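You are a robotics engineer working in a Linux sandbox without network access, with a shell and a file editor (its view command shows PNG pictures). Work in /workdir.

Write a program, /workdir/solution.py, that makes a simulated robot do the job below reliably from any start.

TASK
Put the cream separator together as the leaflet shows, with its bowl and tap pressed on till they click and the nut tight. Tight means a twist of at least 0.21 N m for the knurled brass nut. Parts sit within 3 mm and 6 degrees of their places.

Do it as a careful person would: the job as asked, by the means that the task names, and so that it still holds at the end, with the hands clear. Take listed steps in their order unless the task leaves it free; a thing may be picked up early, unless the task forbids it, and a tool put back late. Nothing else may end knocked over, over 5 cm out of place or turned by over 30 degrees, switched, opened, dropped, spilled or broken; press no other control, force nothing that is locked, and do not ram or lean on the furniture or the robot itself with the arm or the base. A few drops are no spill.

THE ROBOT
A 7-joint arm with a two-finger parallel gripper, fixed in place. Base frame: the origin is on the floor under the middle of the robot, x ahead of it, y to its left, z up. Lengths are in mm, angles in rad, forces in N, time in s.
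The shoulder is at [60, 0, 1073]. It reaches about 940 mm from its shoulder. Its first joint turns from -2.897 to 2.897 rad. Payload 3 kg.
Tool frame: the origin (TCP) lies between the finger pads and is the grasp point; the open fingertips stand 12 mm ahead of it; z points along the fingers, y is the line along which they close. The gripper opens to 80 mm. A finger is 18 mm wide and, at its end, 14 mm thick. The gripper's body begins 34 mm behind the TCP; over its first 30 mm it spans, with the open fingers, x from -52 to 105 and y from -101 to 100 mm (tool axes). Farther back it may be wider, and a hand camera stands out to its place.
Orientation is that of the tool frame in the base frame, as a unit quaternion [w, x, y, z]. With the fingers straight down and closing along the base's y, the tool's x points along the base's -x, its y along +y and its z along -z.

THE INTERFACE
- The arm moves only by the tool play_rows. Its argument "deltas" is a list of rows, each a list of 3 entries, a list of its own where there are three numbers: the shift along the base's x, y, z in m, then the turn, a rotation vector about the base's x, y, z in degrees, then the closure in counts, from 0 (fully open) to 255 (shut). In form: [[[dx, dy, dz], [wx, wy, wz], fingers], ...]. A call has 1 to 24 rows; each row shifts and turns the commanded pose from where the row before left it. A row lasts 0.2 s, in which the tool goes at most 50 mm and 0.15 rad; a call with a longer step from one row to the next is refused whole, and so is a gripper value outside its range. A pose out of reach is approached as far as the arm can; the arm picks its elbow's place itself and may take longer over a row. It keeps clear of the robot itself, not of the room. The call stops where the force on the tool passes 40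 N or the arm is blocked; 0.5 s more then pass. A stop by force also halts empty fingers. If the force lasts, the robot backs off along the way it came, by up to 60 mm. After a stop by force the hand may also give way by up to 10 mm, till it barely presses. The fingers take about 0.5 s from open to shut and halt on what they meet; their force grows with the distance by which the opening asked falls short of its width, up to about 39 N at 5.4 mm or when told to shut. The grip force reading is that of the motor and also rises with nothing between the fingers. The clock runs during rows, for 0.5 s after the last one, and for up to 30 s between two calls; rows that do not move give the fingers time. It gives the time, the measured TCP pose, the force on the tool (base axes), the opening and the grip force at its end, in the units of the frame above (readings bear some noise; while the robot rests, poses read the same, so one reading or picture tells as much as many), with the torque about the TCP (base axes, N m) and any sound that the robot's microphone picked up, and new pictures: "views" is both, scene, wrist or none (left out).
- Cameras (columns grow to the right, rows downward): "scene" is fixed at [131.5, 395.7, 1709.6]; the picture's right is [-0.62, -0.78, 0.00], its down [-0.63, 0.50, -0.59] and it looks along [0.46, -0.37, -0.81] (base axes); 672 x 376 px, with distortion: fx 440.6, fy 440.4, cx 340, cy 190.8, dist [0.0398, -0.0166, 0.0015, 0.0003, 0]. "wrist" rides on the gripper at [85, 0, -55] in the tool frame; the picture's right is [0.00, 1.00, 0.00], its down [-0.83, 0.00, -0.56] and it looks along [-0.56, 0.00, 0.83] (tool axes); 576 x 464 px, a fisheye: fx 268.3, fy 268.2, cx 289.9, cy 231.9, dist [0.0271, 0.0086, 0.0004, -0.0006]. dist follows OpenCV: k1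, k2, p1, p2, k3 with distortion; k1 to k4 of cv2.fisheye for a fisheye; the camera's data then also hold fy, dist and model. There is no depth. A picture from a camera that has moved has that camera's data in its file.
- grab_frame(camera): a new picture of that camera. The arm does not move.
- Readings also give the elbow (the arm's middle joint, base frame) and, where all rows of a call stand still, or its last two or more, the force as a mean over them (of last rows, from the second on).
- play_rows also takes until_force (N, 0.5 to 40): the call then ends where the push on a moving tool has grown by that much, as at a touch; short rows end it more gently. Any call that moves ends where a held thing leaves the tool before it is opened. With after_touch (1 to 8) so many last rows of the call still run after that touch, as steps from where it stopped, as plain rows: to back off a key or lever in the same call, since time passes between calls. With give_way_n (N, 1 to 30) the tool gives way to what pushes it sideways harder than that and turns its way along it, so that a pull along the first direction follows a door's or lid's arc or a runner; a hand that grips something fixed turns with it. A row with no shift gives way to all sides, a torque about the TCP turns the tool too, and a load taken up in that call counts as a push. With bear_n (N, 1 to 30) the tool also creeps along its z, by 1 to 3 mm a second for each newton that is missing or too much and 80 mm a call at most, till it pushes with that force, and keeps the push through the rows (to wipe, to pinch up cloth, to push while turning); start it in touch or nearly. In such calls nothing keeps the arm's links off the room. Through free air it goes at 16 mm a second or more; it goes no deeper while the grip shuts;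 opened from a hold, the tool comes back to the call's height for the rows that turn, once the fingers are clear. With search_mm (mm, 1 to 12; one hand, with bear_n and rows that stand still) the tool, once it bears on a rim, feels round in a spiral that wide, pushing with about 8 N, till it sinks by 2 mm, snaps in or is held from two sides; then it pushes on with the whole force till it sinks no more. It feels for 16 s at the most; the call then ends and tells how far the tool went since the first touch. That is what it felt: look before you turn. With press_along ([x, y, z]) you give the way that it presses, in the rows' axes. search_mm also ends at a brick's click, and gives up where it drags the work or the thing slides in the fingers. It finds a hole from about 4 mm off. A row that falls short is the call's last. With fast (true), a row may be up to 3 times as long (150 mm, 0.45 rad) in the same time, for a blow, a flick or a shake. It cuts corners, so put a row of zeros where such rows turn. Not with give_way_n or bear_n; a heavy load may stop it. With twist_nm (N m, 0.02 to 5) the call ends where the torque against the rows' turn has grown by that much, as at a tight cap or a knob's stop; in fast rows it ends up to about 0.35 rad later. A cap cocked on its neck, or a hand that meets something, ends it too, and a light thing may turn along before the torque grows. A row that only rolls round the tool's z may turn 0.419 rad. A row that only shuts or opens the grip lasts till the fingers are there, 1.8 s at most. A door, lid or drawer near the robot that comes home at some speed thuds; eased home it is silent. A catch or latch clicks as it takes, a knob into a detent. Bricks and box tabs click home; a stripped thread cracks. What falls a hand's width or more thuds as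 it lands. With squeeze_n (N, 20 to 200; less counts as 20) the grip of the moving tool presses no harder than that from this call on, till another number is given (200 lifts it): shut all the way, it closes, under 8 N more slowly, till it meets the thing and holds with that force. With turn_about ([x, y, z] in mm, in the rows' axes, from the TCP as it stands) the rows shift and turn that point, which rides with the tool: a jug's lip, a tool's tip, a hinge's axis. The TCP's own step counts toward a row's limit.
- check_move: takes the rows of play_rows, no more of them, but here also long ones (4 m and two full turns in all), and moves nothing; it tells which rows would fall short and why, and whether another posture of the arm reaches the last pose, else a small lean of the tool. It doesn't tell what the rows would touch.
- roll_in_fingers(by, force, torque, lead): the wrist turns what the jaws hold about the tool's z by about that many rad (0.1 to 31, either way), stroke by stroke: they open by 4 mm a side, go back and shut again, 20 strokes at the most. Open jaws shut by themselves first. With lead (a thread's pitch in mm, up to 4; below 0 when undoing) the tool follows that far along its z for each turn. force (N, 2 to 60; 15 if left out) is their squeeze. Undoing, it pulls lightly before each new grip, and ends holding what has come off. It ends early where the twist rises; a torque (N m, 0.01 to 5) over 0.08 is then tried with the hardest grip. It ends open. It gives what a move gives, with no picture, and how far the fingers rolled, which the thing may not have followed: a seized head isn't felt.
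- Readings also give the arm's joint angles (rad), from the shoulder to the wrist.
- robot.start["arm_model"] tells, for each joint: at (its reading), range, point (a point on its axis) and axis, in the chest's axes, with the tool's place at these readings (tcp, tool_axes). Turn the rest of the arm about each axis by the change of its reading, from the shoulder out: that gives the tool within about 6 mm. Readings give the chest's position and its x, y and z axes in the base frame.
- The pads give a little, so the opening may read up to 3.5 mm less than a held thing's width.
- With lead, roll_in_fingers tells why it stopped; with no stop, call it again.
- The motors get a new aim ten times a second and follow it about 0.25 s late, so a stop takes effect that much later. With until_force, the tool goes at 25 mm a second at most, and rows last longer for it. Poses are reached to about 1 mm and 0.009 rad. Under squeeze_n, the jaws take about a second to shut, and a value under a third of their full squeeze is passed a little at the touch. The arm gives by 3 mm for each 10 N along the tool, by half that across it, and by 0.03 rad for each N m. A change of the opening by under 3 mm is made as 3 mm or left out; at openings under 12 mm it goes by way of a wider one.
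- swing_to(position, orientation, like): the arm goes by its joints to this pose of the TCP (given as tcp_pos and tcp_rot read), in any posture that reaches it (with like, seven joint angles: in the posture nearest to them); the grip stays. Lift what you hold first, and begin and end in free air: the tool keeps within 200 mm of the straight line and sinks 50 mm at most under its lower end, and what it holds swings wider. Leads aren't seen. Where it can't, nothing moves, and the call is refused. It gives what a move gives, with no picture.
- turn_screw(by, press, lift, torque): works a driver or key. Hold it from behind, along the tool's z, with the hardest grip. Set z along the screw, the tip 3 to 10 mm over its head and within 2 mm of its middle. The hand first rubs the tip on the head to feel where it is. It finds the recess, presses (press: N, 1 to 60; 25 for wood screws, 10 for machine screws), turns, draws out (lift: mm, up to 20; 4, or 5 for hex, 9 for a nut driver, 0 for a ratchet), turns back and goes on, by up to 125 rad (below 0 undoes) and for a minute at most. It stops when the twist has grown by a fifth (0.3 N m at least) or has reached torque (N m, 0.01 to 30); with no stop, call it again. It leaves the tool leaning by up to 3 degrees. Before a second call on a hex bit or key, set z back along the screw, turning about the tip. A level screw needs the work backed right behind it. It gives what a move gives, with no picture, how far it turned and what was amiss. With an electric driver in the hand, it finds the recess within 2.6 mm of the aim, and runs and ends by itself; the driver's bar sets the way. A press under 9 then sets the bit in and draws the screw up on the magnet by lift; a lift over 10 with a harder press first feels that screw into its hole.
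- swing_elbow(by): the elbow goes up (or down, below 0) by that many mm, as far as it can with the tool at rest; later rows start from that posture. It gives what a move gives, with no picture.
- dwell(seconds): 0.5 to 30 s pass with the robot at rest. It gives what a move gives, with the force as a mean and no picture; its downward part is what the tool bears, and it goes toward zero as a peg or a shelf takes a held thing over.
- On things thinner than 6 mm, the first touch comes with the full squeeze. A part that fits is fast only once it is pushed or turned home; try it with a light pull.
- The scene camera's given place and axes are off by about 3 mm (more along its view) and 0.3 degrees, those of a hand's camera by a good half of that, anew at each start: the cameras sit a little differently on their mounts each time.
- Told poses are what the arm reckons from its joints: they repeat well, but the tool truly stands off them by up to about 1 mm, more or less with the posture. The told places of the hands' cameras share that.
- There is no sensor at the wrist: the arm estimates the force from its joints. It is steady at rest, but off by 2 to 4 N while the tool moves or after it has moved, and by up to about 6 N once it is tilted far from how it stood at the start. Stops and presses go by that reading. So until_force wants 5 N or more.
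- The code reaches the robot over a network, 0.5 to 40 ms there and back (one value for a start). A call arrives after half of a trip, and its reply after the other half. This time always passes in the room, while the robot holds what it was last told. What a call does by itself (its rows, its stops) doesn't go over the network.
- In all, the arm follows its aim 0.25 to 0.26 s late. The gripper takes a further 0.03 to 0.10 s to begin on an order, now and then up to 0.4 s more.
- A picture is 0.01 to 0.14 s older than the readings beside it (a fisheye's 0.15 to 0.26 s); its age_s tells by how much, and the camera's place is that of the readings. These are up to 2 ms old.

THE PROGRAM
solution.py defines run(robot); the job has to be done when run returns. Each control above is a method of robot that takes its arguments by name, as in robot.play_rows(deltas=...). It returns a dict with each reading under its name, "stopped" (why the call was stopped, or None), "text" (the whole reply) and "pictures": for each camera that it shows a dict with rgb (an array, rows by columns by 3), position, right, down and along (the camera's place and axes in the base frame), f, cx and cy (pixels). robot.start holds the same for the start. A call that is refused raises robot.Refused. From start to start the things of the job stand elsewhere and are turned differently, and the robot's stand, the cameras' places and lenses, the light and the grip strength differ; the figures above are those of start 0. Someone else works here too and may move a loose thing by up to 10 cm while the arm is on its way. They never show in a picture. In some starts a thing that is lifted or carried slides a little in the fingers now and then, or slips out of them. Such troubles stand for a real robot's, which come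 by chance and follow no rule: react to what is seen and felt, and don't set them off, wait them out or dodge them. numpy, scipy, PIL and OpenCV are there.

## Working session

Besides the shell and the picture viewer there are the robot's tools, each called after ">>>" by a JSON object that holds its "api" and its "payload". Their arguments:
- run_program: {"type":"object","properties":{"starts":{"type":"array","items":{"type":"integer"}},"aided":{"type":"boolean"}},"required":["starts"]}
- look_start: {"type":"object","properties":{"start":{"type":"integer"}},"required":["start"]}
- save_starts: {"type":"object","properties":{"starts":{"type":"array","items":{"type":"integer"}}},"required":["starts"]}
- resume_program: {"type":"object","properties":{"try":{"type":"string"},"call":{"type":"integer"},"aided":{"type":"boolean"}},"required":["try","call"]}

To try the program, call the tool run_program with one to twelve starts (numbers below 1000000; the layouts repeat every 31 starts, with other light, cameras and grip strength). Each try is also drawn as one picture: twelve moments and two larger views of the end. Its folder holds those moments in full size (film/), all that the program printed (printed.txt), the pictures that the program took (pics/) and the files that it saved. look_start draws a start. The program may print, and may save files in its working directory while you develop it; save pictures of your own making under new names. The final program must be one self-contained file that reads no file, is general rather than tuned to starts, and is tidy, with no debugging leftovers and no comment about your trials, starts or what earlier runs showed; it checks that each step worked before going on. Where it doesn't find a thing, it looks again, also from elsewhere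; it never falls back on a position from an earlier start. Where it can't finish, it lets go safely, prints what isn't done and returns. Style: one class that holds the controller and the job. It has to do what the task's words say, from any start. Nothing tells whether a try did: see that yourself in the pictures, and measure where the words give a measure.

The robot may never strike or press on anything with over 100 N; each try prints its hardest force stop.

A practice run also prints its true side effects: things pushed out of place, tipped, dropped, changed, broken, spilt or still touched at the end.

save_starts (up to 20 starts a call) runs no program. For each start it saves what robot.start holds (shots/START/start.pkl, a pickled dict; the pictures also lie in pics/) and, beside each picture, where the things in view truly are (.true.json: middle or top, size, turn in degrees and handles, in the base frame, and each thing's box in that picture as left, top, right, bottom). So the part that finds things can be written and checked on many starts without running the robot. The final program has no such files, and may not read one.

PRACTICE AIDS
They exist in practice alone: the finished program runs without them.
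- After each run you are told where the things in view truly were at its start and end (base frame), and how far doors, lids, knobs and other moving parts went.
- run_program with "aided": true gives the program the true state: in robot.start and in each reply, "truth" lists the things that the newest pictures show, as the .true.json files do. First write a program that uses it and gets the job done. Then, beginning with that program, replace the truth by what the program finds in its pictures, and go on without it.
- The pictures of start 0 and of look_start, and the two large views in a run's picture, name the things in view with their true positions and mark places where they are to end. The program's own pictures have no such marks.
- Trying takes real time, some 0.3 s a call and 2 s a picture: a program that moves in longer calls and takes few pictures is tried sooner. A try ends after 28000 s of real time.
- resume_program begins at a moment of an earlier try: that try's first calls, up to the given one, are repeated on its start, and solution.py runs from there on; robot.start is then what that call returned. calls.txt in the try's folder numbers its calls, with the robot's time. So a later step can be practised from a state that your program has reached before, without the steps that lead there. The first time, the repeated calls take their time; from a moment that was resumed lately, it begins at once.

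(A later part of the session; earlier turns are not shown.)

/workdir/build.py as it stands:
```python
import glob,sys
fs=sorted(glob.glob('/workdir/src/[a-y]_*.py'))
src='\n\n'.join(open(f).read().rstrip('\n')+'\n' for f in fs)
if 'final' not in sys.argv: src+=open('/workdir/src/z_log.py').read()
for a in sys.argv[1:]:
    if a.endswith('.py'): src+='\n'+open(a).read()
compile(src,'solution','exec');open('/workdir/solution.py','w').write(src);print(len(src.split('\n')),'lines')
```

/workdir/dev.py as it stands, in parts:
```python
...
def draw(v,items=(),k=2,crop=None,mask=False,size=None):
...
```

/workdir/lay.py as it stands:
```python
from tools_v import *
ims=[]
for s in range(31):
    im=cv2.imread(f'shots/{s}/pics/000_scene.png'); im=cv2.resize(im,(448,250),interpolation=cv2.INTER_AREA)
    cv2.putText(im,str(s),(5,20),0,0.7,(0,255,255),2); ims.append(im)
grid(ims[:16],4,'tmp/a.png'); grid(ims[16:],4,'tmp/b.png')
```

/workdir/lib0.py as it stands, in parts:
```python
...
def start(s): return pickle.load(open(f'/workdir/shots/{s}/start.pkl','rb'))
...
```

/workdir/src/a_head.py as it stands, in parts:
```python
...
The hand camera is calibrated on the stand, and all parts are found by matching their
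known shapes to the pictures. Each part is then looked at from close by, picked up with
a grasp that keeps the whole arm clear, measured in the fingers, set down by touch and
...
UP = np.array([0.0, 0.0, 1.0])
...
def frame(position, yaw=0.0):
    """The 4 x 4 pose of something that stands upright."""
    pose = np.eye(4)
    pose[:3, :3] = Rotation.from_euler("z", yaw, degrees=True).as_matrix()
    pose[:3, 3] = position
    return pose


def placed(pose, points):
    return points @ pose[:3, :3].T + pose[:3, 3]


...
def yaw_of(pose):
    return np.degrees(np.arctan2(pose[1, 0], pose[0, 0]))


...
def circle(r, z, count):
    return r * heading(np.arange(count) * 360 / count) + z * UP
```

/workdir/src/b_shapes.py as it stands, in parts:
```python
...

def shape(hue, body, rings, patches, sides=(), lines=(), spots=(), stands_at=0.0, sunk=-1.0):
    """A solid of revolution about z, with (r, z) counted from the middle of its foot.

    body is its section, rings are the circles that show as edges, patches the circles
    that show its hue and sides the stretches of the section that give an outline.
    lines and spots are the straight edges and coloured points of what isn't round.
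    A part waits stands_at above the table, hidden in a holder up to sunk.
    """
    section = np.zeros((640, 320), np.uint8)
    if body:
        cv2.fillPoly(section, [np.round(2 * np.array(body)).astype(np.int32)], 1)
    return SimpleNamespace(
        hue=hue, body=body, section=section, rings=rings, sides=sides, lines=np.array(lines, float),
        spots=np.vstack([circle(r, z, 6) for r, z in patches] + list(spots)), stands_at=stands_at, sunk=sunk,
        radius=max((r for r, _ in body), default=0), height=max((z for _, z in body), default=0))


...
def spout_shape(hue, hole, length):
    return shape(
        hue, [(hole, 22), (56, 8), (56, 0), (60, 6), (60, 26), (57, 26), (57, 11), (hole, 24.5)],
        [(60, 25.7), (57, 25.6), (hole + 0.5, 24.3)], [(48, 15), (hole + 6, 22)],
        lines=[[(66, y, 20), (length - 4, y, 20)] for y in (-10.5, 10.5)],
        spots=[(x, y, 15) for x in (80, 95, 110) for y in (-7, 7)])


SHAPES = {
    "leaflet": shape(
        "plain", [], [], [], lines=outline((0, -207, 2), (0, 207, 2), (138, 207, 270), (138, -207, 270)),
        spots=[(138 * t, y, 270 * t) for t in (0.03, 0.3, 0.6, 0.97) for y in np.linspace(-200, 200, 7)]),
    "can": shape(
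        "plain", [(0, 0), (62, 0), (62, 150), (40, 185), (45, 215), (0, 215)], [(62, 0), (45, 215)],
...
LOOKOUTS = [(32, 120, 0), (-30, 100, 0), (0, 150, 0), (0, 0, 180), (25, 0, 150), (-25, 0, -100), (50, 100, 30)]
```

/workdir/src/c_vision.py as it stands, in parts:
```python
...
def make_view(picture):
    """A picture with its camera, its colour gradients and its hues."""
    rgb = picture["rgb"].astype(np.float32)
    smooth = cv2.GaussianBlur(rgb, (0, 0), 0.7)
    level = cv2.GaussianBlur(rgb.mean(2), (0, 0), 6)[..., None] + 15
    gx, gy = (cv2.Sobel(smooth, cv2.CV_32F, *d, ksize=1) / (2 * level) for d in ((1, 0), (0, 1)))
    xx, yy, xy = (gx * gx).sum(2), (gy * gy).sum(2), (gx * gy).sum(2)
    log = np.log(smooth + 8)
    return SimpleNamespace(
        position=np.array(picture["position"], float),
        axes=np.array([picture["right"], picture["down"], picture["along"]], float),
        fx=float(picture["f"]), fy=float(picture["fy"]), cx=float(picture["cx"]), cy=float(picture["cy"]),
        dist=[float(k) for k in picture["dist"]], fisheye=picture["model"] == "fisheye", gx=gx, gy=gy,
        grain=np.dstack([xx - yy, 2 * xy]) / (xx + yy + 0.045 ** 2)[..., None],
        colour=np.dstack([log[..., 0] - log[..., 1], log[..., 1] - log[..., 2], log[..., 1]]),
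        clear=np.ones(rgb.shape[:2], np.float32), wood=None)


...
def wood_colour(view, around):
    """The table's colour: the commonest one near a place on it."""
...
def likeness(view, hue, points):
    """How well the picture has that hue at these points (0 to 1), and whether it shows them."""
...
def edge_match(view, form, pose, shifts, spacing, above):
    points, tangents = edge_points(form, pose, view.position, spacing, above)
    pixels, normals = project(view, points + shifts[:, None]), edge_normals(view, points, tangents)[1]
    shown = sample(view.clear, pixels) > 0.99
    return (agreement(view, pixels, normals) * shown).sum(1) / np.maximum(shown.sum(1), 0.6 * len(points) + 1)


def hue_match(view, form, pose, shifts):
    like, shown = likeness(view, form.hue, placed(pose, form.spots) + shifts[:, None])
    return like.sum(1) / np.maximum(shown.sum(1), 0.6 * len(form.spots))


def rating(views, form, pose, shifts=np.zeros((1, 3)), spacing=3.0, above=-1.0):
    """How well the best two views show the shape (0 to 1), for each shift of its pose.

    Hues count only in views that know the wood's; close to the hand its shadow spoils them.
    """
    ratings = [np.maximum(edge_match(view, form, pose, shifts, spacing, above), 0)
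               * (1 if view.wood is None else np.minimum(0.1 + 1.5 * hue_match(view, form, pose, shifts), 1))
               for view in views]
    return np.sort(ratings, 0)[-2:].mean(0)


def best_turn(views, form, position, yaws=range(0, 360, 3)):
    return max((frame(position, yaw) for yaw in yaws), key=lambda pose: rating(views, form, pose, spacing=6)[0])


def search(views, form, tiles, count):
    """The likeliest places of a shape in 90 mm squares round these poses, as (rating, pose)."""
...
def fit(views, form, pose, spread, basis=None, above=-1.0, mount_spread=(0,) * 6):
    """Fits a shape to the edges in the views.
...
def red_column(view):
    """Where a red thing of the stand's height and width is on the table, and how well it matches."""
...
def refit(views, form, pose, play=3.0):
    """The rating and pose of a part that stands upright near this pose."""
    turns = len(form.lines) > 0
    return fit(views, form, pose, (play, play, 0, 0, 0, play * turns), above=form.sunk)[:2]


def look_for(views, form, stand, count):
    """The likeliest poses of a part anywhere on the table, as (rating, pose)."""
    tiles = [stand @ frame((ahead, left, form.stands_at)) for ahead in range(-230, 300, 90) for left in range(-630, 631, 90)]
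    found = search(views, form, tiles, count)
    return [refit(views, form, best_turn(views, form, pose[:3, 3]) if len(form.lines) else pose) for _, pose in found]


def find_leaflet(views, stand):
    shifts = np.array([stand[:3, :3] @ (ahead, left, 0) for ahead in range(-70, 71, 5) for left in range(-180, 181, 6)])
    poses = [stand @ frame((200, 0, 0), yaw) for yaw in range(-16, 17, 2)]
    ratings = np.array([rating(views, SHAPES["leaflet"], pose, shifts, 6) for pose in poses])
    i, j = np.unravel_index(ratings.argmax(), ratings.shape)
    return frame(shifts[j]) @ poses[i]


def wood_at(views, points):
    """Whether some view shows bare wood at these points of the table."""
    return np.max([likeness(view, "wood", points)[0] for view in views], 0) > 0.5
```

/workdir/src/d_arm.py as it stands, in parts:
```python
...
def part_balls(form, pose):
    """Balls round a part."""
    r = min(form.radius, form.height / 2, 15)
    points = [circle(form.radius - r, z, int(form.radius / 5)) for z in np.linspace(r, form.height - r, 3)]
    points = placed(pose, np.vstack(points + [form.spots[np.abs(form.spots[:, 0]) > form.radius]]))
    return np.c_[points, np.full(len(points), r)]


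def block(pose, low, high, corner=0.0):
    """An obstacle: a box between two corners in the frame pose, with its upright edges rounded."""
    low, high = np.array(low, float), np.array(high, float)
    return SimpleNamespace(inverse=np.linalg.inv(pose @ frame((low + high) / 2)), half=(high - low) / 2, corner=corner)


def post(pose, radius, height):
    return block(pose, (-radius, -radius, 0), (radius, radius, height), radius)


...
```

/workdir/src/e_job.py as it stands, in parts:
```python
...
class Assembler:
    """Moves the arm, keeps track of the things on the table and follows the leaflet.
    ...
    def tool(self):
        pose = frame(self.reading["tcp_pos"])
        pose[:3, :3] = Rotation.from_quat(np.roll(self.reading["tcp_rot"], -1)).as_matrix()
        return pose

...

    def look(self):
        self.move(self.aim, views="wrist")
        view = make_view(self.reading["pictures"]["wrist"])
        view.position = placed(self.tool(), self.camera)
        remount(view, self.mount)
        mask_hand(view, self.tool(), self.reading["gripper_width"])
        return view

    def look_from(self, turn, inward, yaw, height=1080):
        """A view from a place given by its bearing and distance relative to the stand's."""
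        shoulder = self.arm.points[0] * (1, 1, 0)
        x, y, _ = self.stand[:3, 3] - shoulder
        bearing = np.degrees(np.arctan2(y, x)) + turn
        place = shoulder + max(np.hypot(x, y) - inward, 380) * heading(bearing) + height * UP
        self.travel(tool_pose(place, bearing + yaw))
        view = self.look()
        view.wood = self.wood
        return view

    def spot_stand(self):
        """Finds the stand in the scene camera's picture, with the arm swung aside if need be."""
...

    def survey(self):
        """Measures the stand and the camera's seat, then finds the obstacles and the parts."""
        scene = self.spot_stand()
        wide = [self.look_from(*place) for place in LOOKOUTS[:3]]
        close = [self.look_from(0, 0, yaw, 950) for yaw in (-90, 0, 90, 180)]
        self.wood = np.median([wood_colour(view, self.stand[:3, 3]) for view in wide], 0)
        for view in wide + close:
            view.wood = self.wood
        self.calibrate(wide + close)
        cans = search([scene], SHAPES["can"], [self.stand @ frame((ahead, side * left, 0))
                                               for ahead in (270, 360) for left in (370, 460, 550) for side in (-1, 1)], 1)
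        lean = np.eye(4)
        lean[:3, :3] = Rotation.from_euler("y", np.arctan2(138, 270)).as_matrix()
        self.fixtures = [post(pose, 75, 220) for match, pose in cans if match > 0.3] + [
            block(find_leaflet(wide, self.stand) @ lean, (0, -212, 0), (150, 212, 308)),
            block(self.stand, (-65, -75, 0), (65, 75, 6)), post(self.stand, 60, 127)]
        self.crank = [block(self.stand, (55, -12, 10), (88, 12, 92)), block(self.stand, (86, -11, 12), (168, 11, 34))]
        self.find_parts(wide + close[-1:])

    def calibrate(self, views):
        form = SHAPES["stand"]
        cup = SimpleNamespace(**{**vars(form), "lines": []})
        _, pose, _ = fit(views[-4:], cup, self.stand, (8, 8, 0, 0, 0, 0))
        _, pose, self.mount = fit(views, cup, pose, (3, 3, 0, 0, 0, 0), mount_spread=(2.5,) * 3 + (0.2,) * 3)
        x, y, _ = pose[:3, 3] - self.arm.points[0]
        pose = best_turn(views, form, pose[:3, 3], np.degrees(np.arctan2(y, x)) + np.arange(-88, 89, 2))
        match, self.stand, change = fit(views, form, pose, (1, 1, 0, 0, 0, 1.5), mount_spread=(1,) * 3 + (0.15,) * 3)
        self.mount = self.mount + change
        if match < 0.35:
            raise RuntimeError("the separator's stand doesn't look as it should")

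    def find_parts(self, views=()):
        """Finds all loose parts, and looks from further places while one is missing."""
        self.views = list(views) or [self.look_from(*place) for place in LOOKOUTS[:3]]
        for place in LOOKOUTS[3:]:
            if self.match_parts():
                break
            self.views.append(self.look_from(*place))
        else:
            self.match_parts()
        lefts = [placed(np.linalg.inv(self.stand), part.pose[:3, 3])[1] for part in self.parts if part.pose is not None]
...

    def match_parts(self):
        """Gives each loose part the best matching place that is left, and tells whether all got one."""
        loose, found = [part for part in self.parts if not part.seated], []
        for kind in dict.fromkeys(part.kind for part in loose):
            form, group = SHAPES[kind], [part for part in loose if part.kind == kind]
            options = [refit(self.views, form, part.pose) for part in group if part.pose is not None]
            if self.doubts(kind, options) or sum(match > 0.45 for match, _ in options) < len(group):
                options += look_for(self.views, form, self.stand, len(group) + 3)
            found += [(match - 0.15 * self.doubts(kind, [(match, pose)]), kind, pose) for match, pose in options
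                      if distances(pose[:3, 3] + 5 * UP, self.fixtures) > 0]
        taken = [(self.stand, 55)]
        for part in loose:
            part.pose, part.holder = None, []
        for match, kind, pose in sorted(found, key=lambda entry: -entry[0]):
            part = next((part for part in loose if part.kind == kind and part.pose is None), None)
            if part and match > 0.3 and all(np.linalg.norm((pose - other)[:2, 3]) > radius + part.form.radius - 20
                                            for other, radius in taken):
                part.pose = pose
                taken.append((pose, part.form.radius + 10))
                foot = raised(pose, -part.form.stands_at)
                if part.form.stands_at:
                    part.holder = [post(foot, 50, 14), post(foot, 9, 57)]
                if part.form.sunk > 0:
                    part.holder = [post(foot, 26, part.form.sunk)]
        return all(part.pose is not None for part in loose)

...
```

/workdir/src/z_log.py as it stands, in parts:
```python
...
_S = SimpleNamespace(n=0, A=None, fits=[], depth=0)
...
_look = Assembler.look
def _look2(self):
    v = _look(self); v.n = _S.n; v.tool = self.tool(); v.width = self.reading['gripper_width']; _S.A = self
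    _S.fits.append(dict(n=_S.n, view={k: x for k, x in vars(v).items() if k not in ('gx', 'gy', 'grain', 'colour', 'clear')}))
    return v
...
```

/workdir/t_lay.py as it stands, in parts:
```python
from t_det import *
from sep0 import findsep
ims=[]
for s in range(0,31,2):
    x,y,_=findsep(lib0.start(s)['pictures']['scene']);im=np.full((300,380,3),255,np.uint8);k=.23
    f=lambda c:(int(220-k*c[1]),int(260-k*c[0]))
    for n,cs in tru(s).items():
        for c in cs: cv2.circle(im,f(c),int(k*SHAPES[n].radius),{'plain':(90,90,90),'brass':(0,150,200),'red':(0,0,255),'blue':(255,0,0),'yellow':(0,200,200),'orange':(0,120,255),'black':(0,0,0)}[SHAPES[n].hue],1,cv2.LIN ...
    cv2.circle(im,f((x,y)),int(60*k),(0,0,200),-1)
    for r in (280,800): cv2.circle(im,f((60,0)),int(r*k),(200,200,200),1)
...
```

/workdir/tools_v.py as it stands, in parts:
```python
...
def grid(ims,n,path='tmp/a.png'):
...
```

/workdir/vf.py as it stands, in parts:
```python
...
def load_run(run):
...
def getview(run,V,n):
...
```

View /workdir/tmp/a.png

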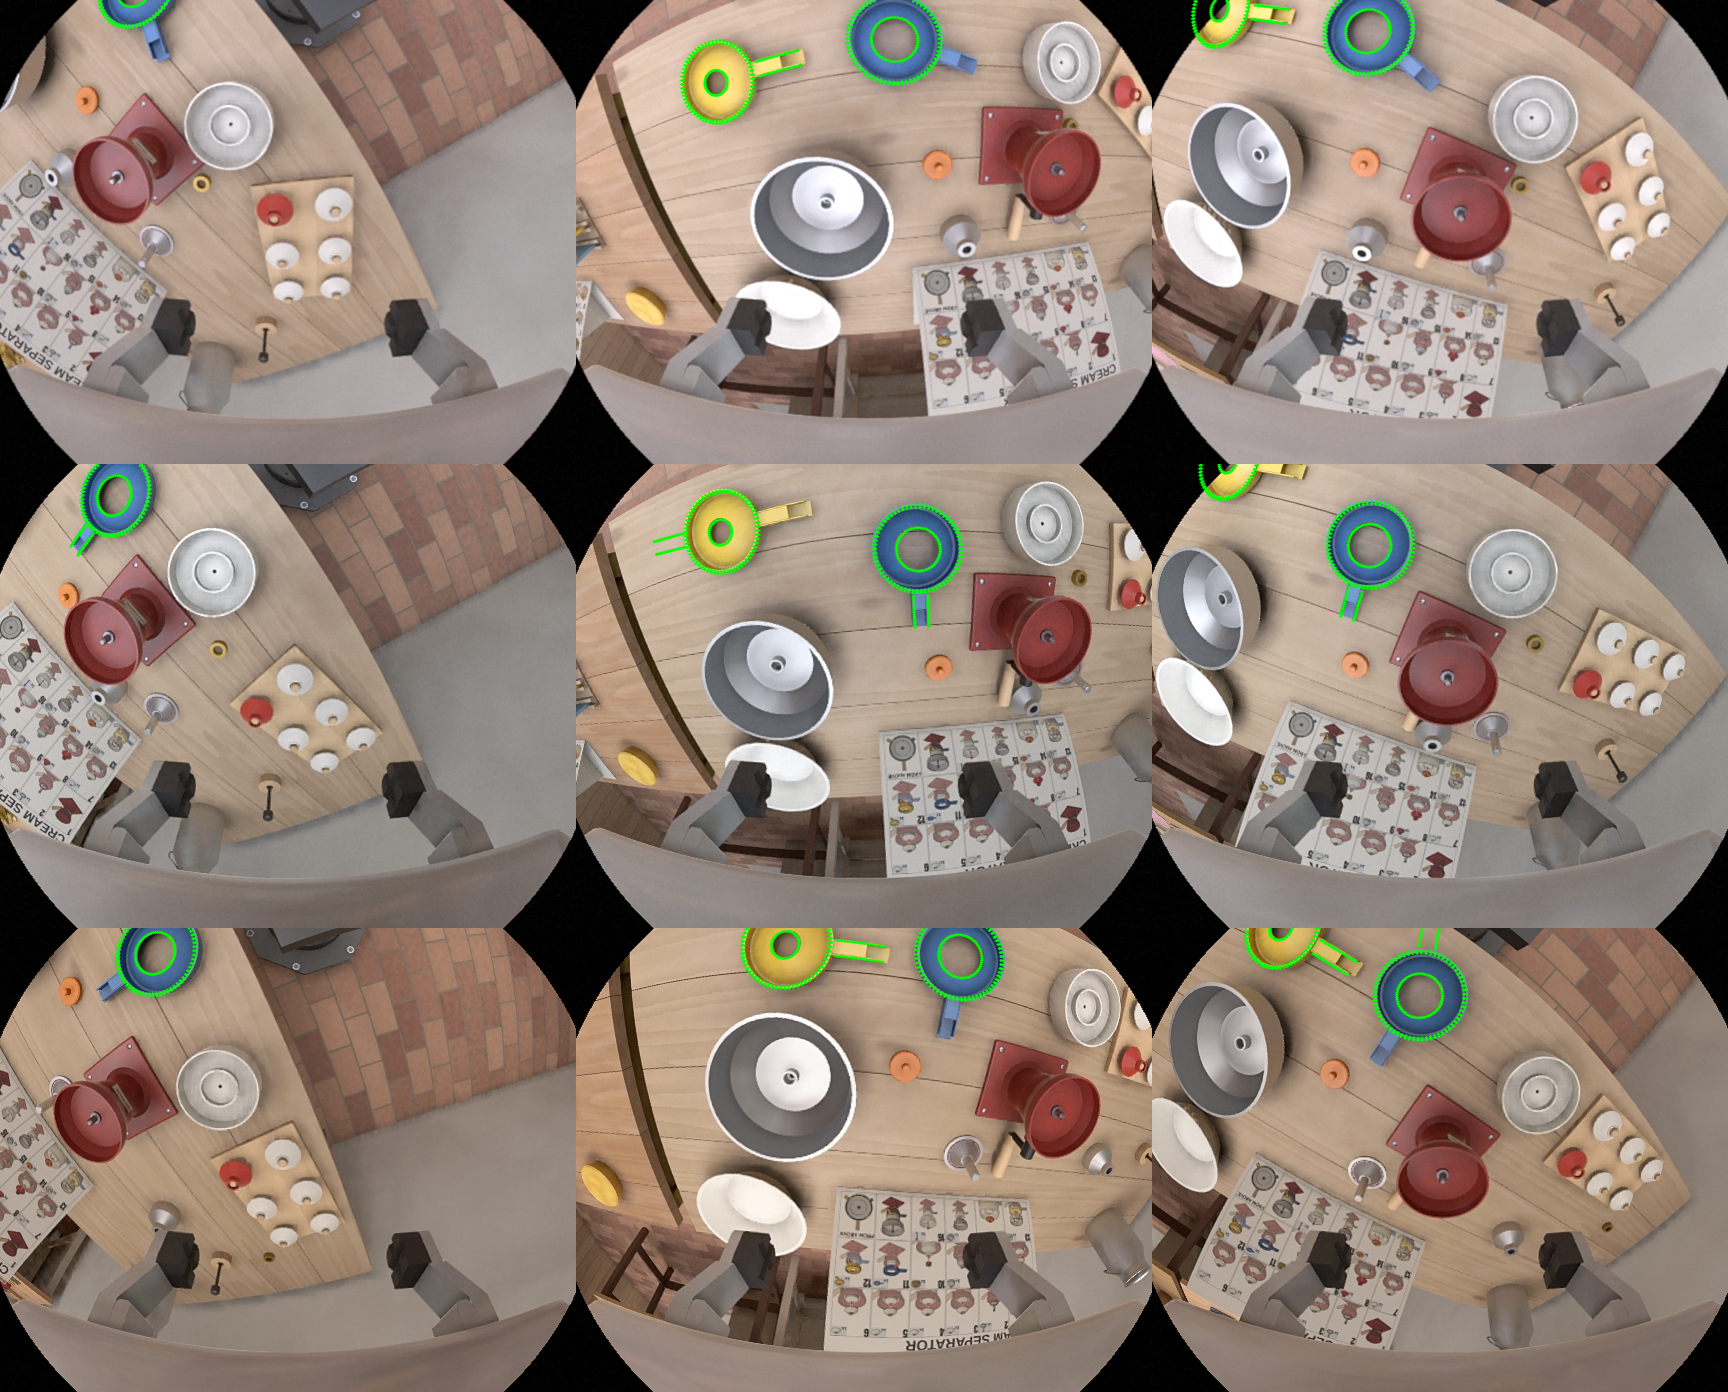

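```bash
cd /workdir && cat > t_c23.py <<'E'
from vf import *
run=sys.argv[1];s=int(run.split('start')[1]);V,F=load_run(run);ns=sorted(V)[:7]
views=[getview(run,V,n) for n in ns]
st=lib0.start(s%31);scene=make_view(st['pictures']['scene']);m,place=red_column(scene);print(m,place)
wood=np.median([wood_colour(v,place) for v in views[:3]],0);print(wood)
for v in views: v.wood=wood
form=SHAPES['stand'];cup=SimpleNamespace(**{**vars(form),'lines':[]})
r,pose,_=fit(views[-4:],cup,frame(place),(8,8,0,0,0,0));print(r,pose[:3,3])
r,pose,mount=fit(views,cup,pose,(3,3,0,0,0,0),mount_spread=(2.5,)*3+(0.2,)*3);print(r,pose[:3,3],mount)
x,y,_=pose[:3,3]-[60,0,0]
pose=best_turn(views,form,pose[:3,3],np.degrees(np.arctan2(y,x))+np.arange(-88,89,2));print(yaw_of(pose))
r,pose,ch=fit(views,form,pose,(1,1,0,0,0,1.5),mount_spread=(1,)*3+(0.15,)*3);print(r,pose[:3,3],yaw_of(pose),ch)
print([ (edge_match(v,form,pose,np.zeros((1,3)),3,-1).round(2),hue_match(v,form,pose,np.zeros((1,3))).round(2)) for v in views])
grid([draw(v,[(form,pose)],k=1) for v in views[1:]],3,'tmp/a.png')
E
python3 t_c23.py 017_start23
```

```text
0.7047323 [584. 436. 740.]
[0.20430216 0.22335568 4.6512623 ]
0.08044247970682905 [579.18412852 426.32724716 740.        ]
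0.2617270215466929 [582.91425978 422.7304157  740.        ] [ 4.92736008e+00 -7.86652149e-01  3.46552324e+00 -1.59180358e-03
  4.69777783e-03  1.67258256e-03]
32.95250690114475
0.24649352389447904 [582.870785   422.61518111 740.        ] 33.22621240196535 [-7.16203252e-01  3.93073245e-01  5.84426217e-01 -1.38168953e-03
  1.50961432e-03  4.53856846e-04]
[(array([0.37]), array([0.53])), (array([0.17]), array([0.56])), (array([0.12]), array([0.38])), (array([0.07]), array([0.32])), (array([0.1]), array([0.32])), (array([0.06]), array([0.65])), (array([0.11]), array([0.35]))]
```

View /workdir/tmp/a.png

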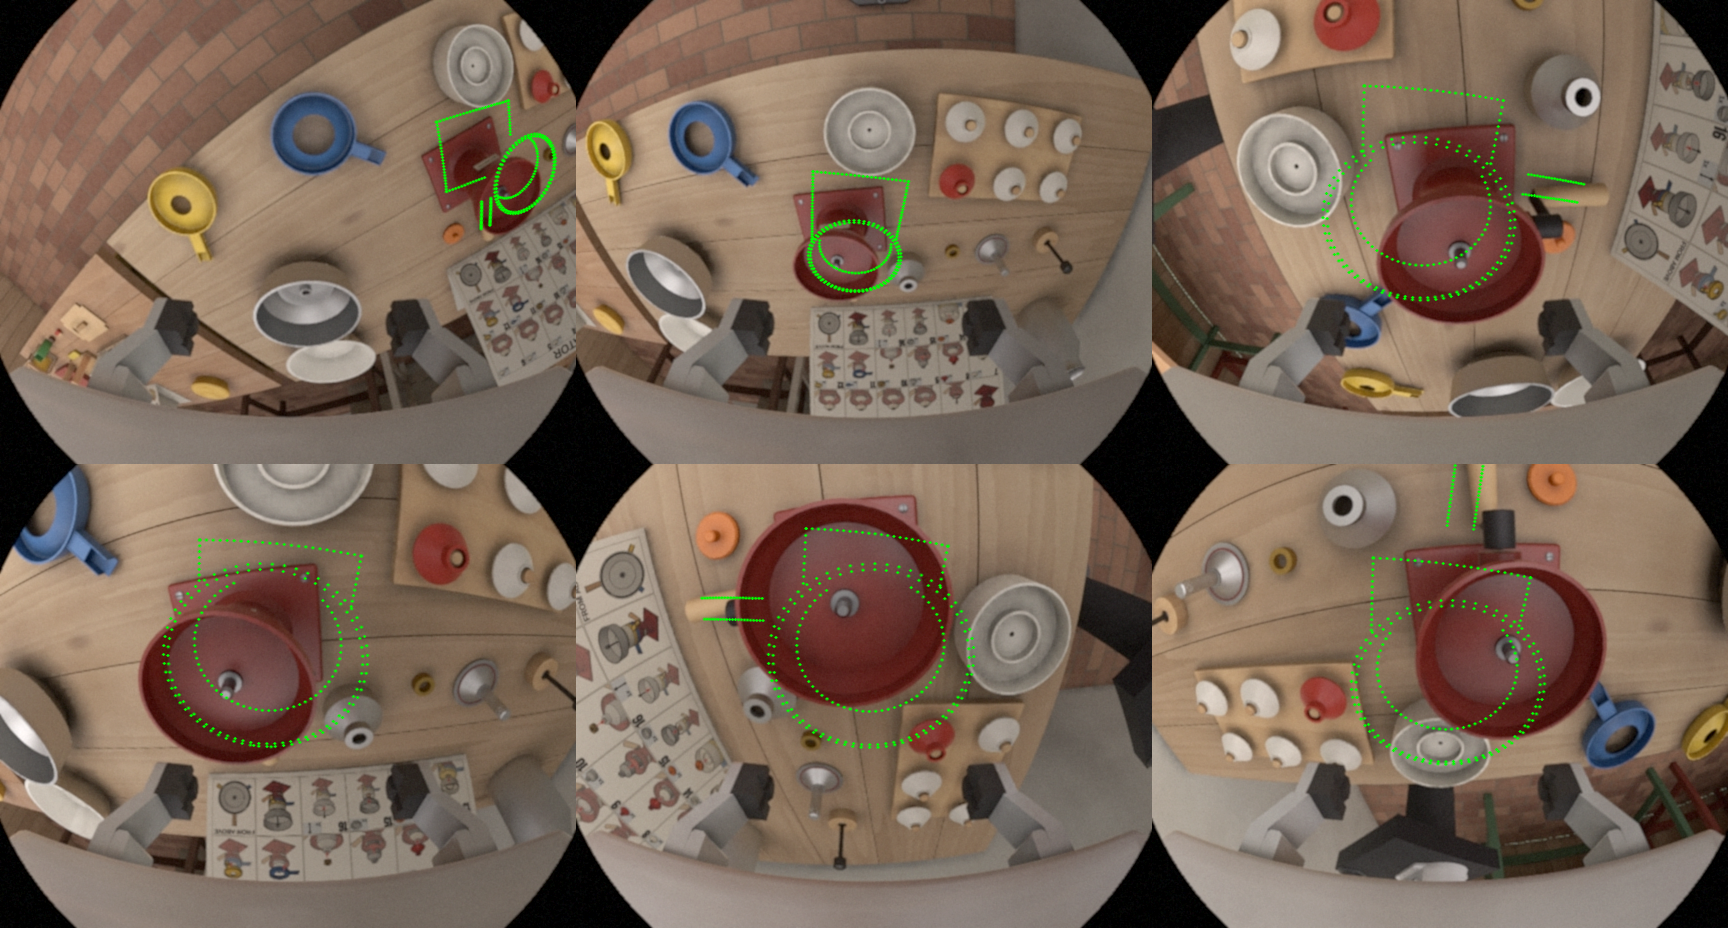

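```bash
cd /workdir && cp -r src tmp/src_017 && python3 - <<'E'
import re
def sub(f,a,b):
    s=open(f).read();assert s.count(a)==1,(f,a,s.count(a));open(f,'w').write(s.replace(a,b))
B,C,D,J=['src/%s.py'%n for n in('b_shapes','c_vision','d_arm','e_job')]
sub(B,'def shape(hue, body, rings, patches, sides=(), lines=(), spots=(), stands_at=0.0, sunk=-1.0):','def shape(hue, body, rings, patches, sides=(), lines=(), spots=(), channel=(), stands_at=0.0, sunk=-1.0):')
sub(B,'''    lines and spots are the straight edges and coloured points of what isn't round.
''','''    lines and spots are the straight edges and coloured points of what isn't round,
    and channel the coloured points of a spout's channel, which runs along x.
''')
sub(B,'''        spots=np.vstack([circle(r, z, 6) for r, z in patches] + list(spots)), stands_at=stands_at, sunk=sunk,
''','''        spots=np.vstack([circle(r, z, 6) for r, z in patches] + list(spots)),
        channel=np.array(channel, float).reshape(-1, 3), stands_at=stands_at, sunk=sunk,
''')
sub(B,"spots=[(x, y, 15) for x in (80, 95, 110) for y in (-7, 7)])","channel=[(x, y, 17) for x in (80, 90, 100, 110) for y in (-7, 0, 7)])")
sub(D,"points + [form.spots[np.abs(form.spots[:, 0]) > form.radius]]","points + [form.channel]")
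sub(C,"clear=np.ones(rgb.shape[:2], np.float32), wood=None)","clear=np.ones(rgb.shape[:2], np.float32), wood=None, wide=True)")
sub(C,"""    Hues count only in views that know the wood's; close to the hand its shadow spoils them.
""","""    Hues count only in wide views; close to the hand its shadow spoils the pale ones.
""")
sub(C,"* (1 if view.wood is None else np.minimum(0.1 + 1.5 * hue_match(view, form, pose, shifts), 1))","* (np.minimum(0.1 + 1.5 * hue_match(view, form, pose, shifts), 1) if view.wide else 1)")
sub(C,'''def best_turn(views, form, position, yaws=range(0, 360, 3)):
    return max((frame(position, yaw) for yaw in yaws), key=lambda pose: rating(views, form, pose, spacing=6)[0])
''','''def channel_turn(views, form, pose):
    """The turn (degrees) that puts a spout's channel where its hue shows, and how well it does there."""
    turns = np.arange(-180, 180, 2)
    points = np.array([placed(pose @ frame(0 * UP, turn), form.channel) for turn in turns])
    likes = np.sort([likeness(view, form.hue, points)[0].mean(1) for view in views], 0)[-2:].mean(0)
    likes = np.mean([np.roll(likes, shift) for shift in range(-3, 4)], 0)
    return turns[likes.argmax()], likes.max()
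''')
sub(C,'''    turns = len(form.lines) > 0
    return fit(views, form, pose, (play, play, 0, 0, 0, play * turns), above=form.sunk)[:2]
''','''    match, pose, _ = fit(views, form, pose, (play, play, 0, 0, 0, 0), above=form.sunk)
    if len(form.channel):
        turn, like = channel_turn(views, form, pose)
        match, pose, _ = fit(views, form, pose @ frame(0 * UP, turn), (1, 1, 0, 0, 0, 2))
        match *= min(like / 0.4, 1)
    return match, pose
''')
sub(C,'''    found = search(views, form, tiles, count)
    return [refit(views, form, best_turn(views, form, pose[:3, 3]) if len(form.lines) else pose) for _, pose in found]
''','''    return [refit(views, form, pose) for _, pose in search(views, form, tiles, count)]
''')
sub(J,'''        view.position = placed(self.tool(), self.camera)
''','''        view.position, view.wood, view.wide = placed(self.tool(), self.camera), self.wood, wide
''')
sub(J,"    def look(self):","    def look(self, wide=False):")
sub(J,'''        view = self.look()
        view.wood = self.wood
        return view
''','''        return self.look(wide=True)
''')
s=open(J).read()
a=s.index("    def survey(self):");b=s.index("    def match_parts(self):")
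s=s[:a]+'''    def survey(self):
        """Measures the stand and the camera's seat, then finds the obstacles and the parts."""
        scene = self.spot_stand()
        if not any(self.calibrate() for _ in range(3)):
            raise RuntimeError("the separator's stand doesn't look as it should")
        cans = search([scene], SHAPES["can"], [self.stand @ frame((ahead, side * left, 0))
                                               for ahead in (270, 360) for left in (370, 460, 550) for side in (-1, 1)], 1)
        lean = np.eye(4)
        lean[:3, :3] = Rotation.from_euler("y", np.arctan2(138, 270)).as_matrix()
        self.fixtures = [post(pose, 75, 220) for match, pose in cans if match > 0.3] + [
            block(find_leaflet(self.views[:3], self.stand) @ lean, (0, -212, 0), (150, 212, 308)),
            block(self.stand, (-65, -75, 0), (65, 75, 6)), post(self.stand, 60, 127)]
        self.crank = [block(self.stand, (55, -12, 10), (88, 12, 92)), block(self.stand, (86, -11, 12), (168, 11, 34))]
        self.find_parts(self.views)
        self.find_wall()

    def calibrate(self):
        """Fits the stand and the camera's seat to views from all round, and tells whether they match."""
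        form, self.mount = SHAPES["stand"], np.zeros(6)
        cup = SimpleNamespace(**{**vars(form), "lines": []})
        wide = [self.look_from(*place) for place in LOOKOUTS[:3]]
        self.wood = np.median([wood_colour(view, self.stand[:3, 3]) for view in wide], 0)
        for view in wide:
            view.wood = self.wood
        tiles = [self.stand @ frame((x, y, 0)) for x in (-90, 0, 90) for y in (-90, 0, 90)]
        for _, self.stand in search(wide, cup, tiles, 1):
            close = [self.look_from(0, 0, yaw, 950) for yaw in (-90, 0, 90, 180)]
            views, self.views = wide + close, wide + close[-1:]
            _, pose, _ = fit(close, cup, self.stand, (5, 5, 0, 0, 0, 0))
            _, pose, self.mount = fit(views, cup, pose, (3, 3, 0, 0, 0, 0), mount_spread=(2.5,) * 3 + (0.2,) * 3)
            x, y, _ = pose[:3, 3] - self.arm.points[0]
            pose = max((frame(pose[:3, 3], np.degrees(np.arctan2(y, x)) + turn) for turn in range(-88, 89, 2)),
                       key=lambda pose: rating(views, form, pose, spacing=6)[0])
            match, self.stand, change = fit(views, form, pose, (1, 1, 0, 0, 0, 1.5), mount_spread=(1,) * 3 + (0.15,) * 3)
            self.mount = self.mount + change
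            return match > 0.4

    def find_wall(self):
        """Blocks the room beyond the table's left end, where a wall may be."""
        lefts = [placed(np.linalg.inv(self.stand), part.pose[:3, 3])[1] for part in self.parts if part.pose is not None]
        strips = placed(self.stand, np.stack(np.meshgrid(range(-200, 201, 20), range(0, 900, 10), [0]), -1)[:, :, 0])
        end = 10 * np.flatnonzero(wood_at(self.views, strips).mean(1) > 0.5).max(initial=0)
        end = np.clip(end, max(lefts, default=0) + 55, max(lefts, default=0) + 160)
        self.wall = [block(self.stand, (-300, end, 0), (500, end + 100, 900))]

    def find_parts(self, views=()):
        """Finds all loose parts, and looks from further places while one is missing."""
        self.views = list(views) or [self.look_from(*place) for place in LOOKOUTS[:3]]
        for place in LOOKOUTS[3:]:
            if self.match_parts():
                return
            self.views.append(self.look_from(*place))
        self.match_parts()

'''+s[b:]
open(J,'w').write(s)
sub('src/z_log.py',"def _look2(self):\n    v = _look(self);","def _look2(self, *a, **k):\n    v = _look(self, *a, **k);")
E
cat > only_survey.py <<'E'
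def _inst(self, part):
    _pk.dump({k: v for k, v in vars(self).items() if k not in ('robot', 'views', 'reading')}, open('state_%d.pkl' % _S.n, 'wb'))
    raise RuntimeError('s')
Assembler.install = _inst
Assembler.stand_clear = lambda self: None
import builtins
def print(*a): pass
E
python3 build.py only_survey.py; ls runs | grep -c 010_; grep -n "wall" -i t_lay.py lay.py | head
```

```text
1199 lines
12
```

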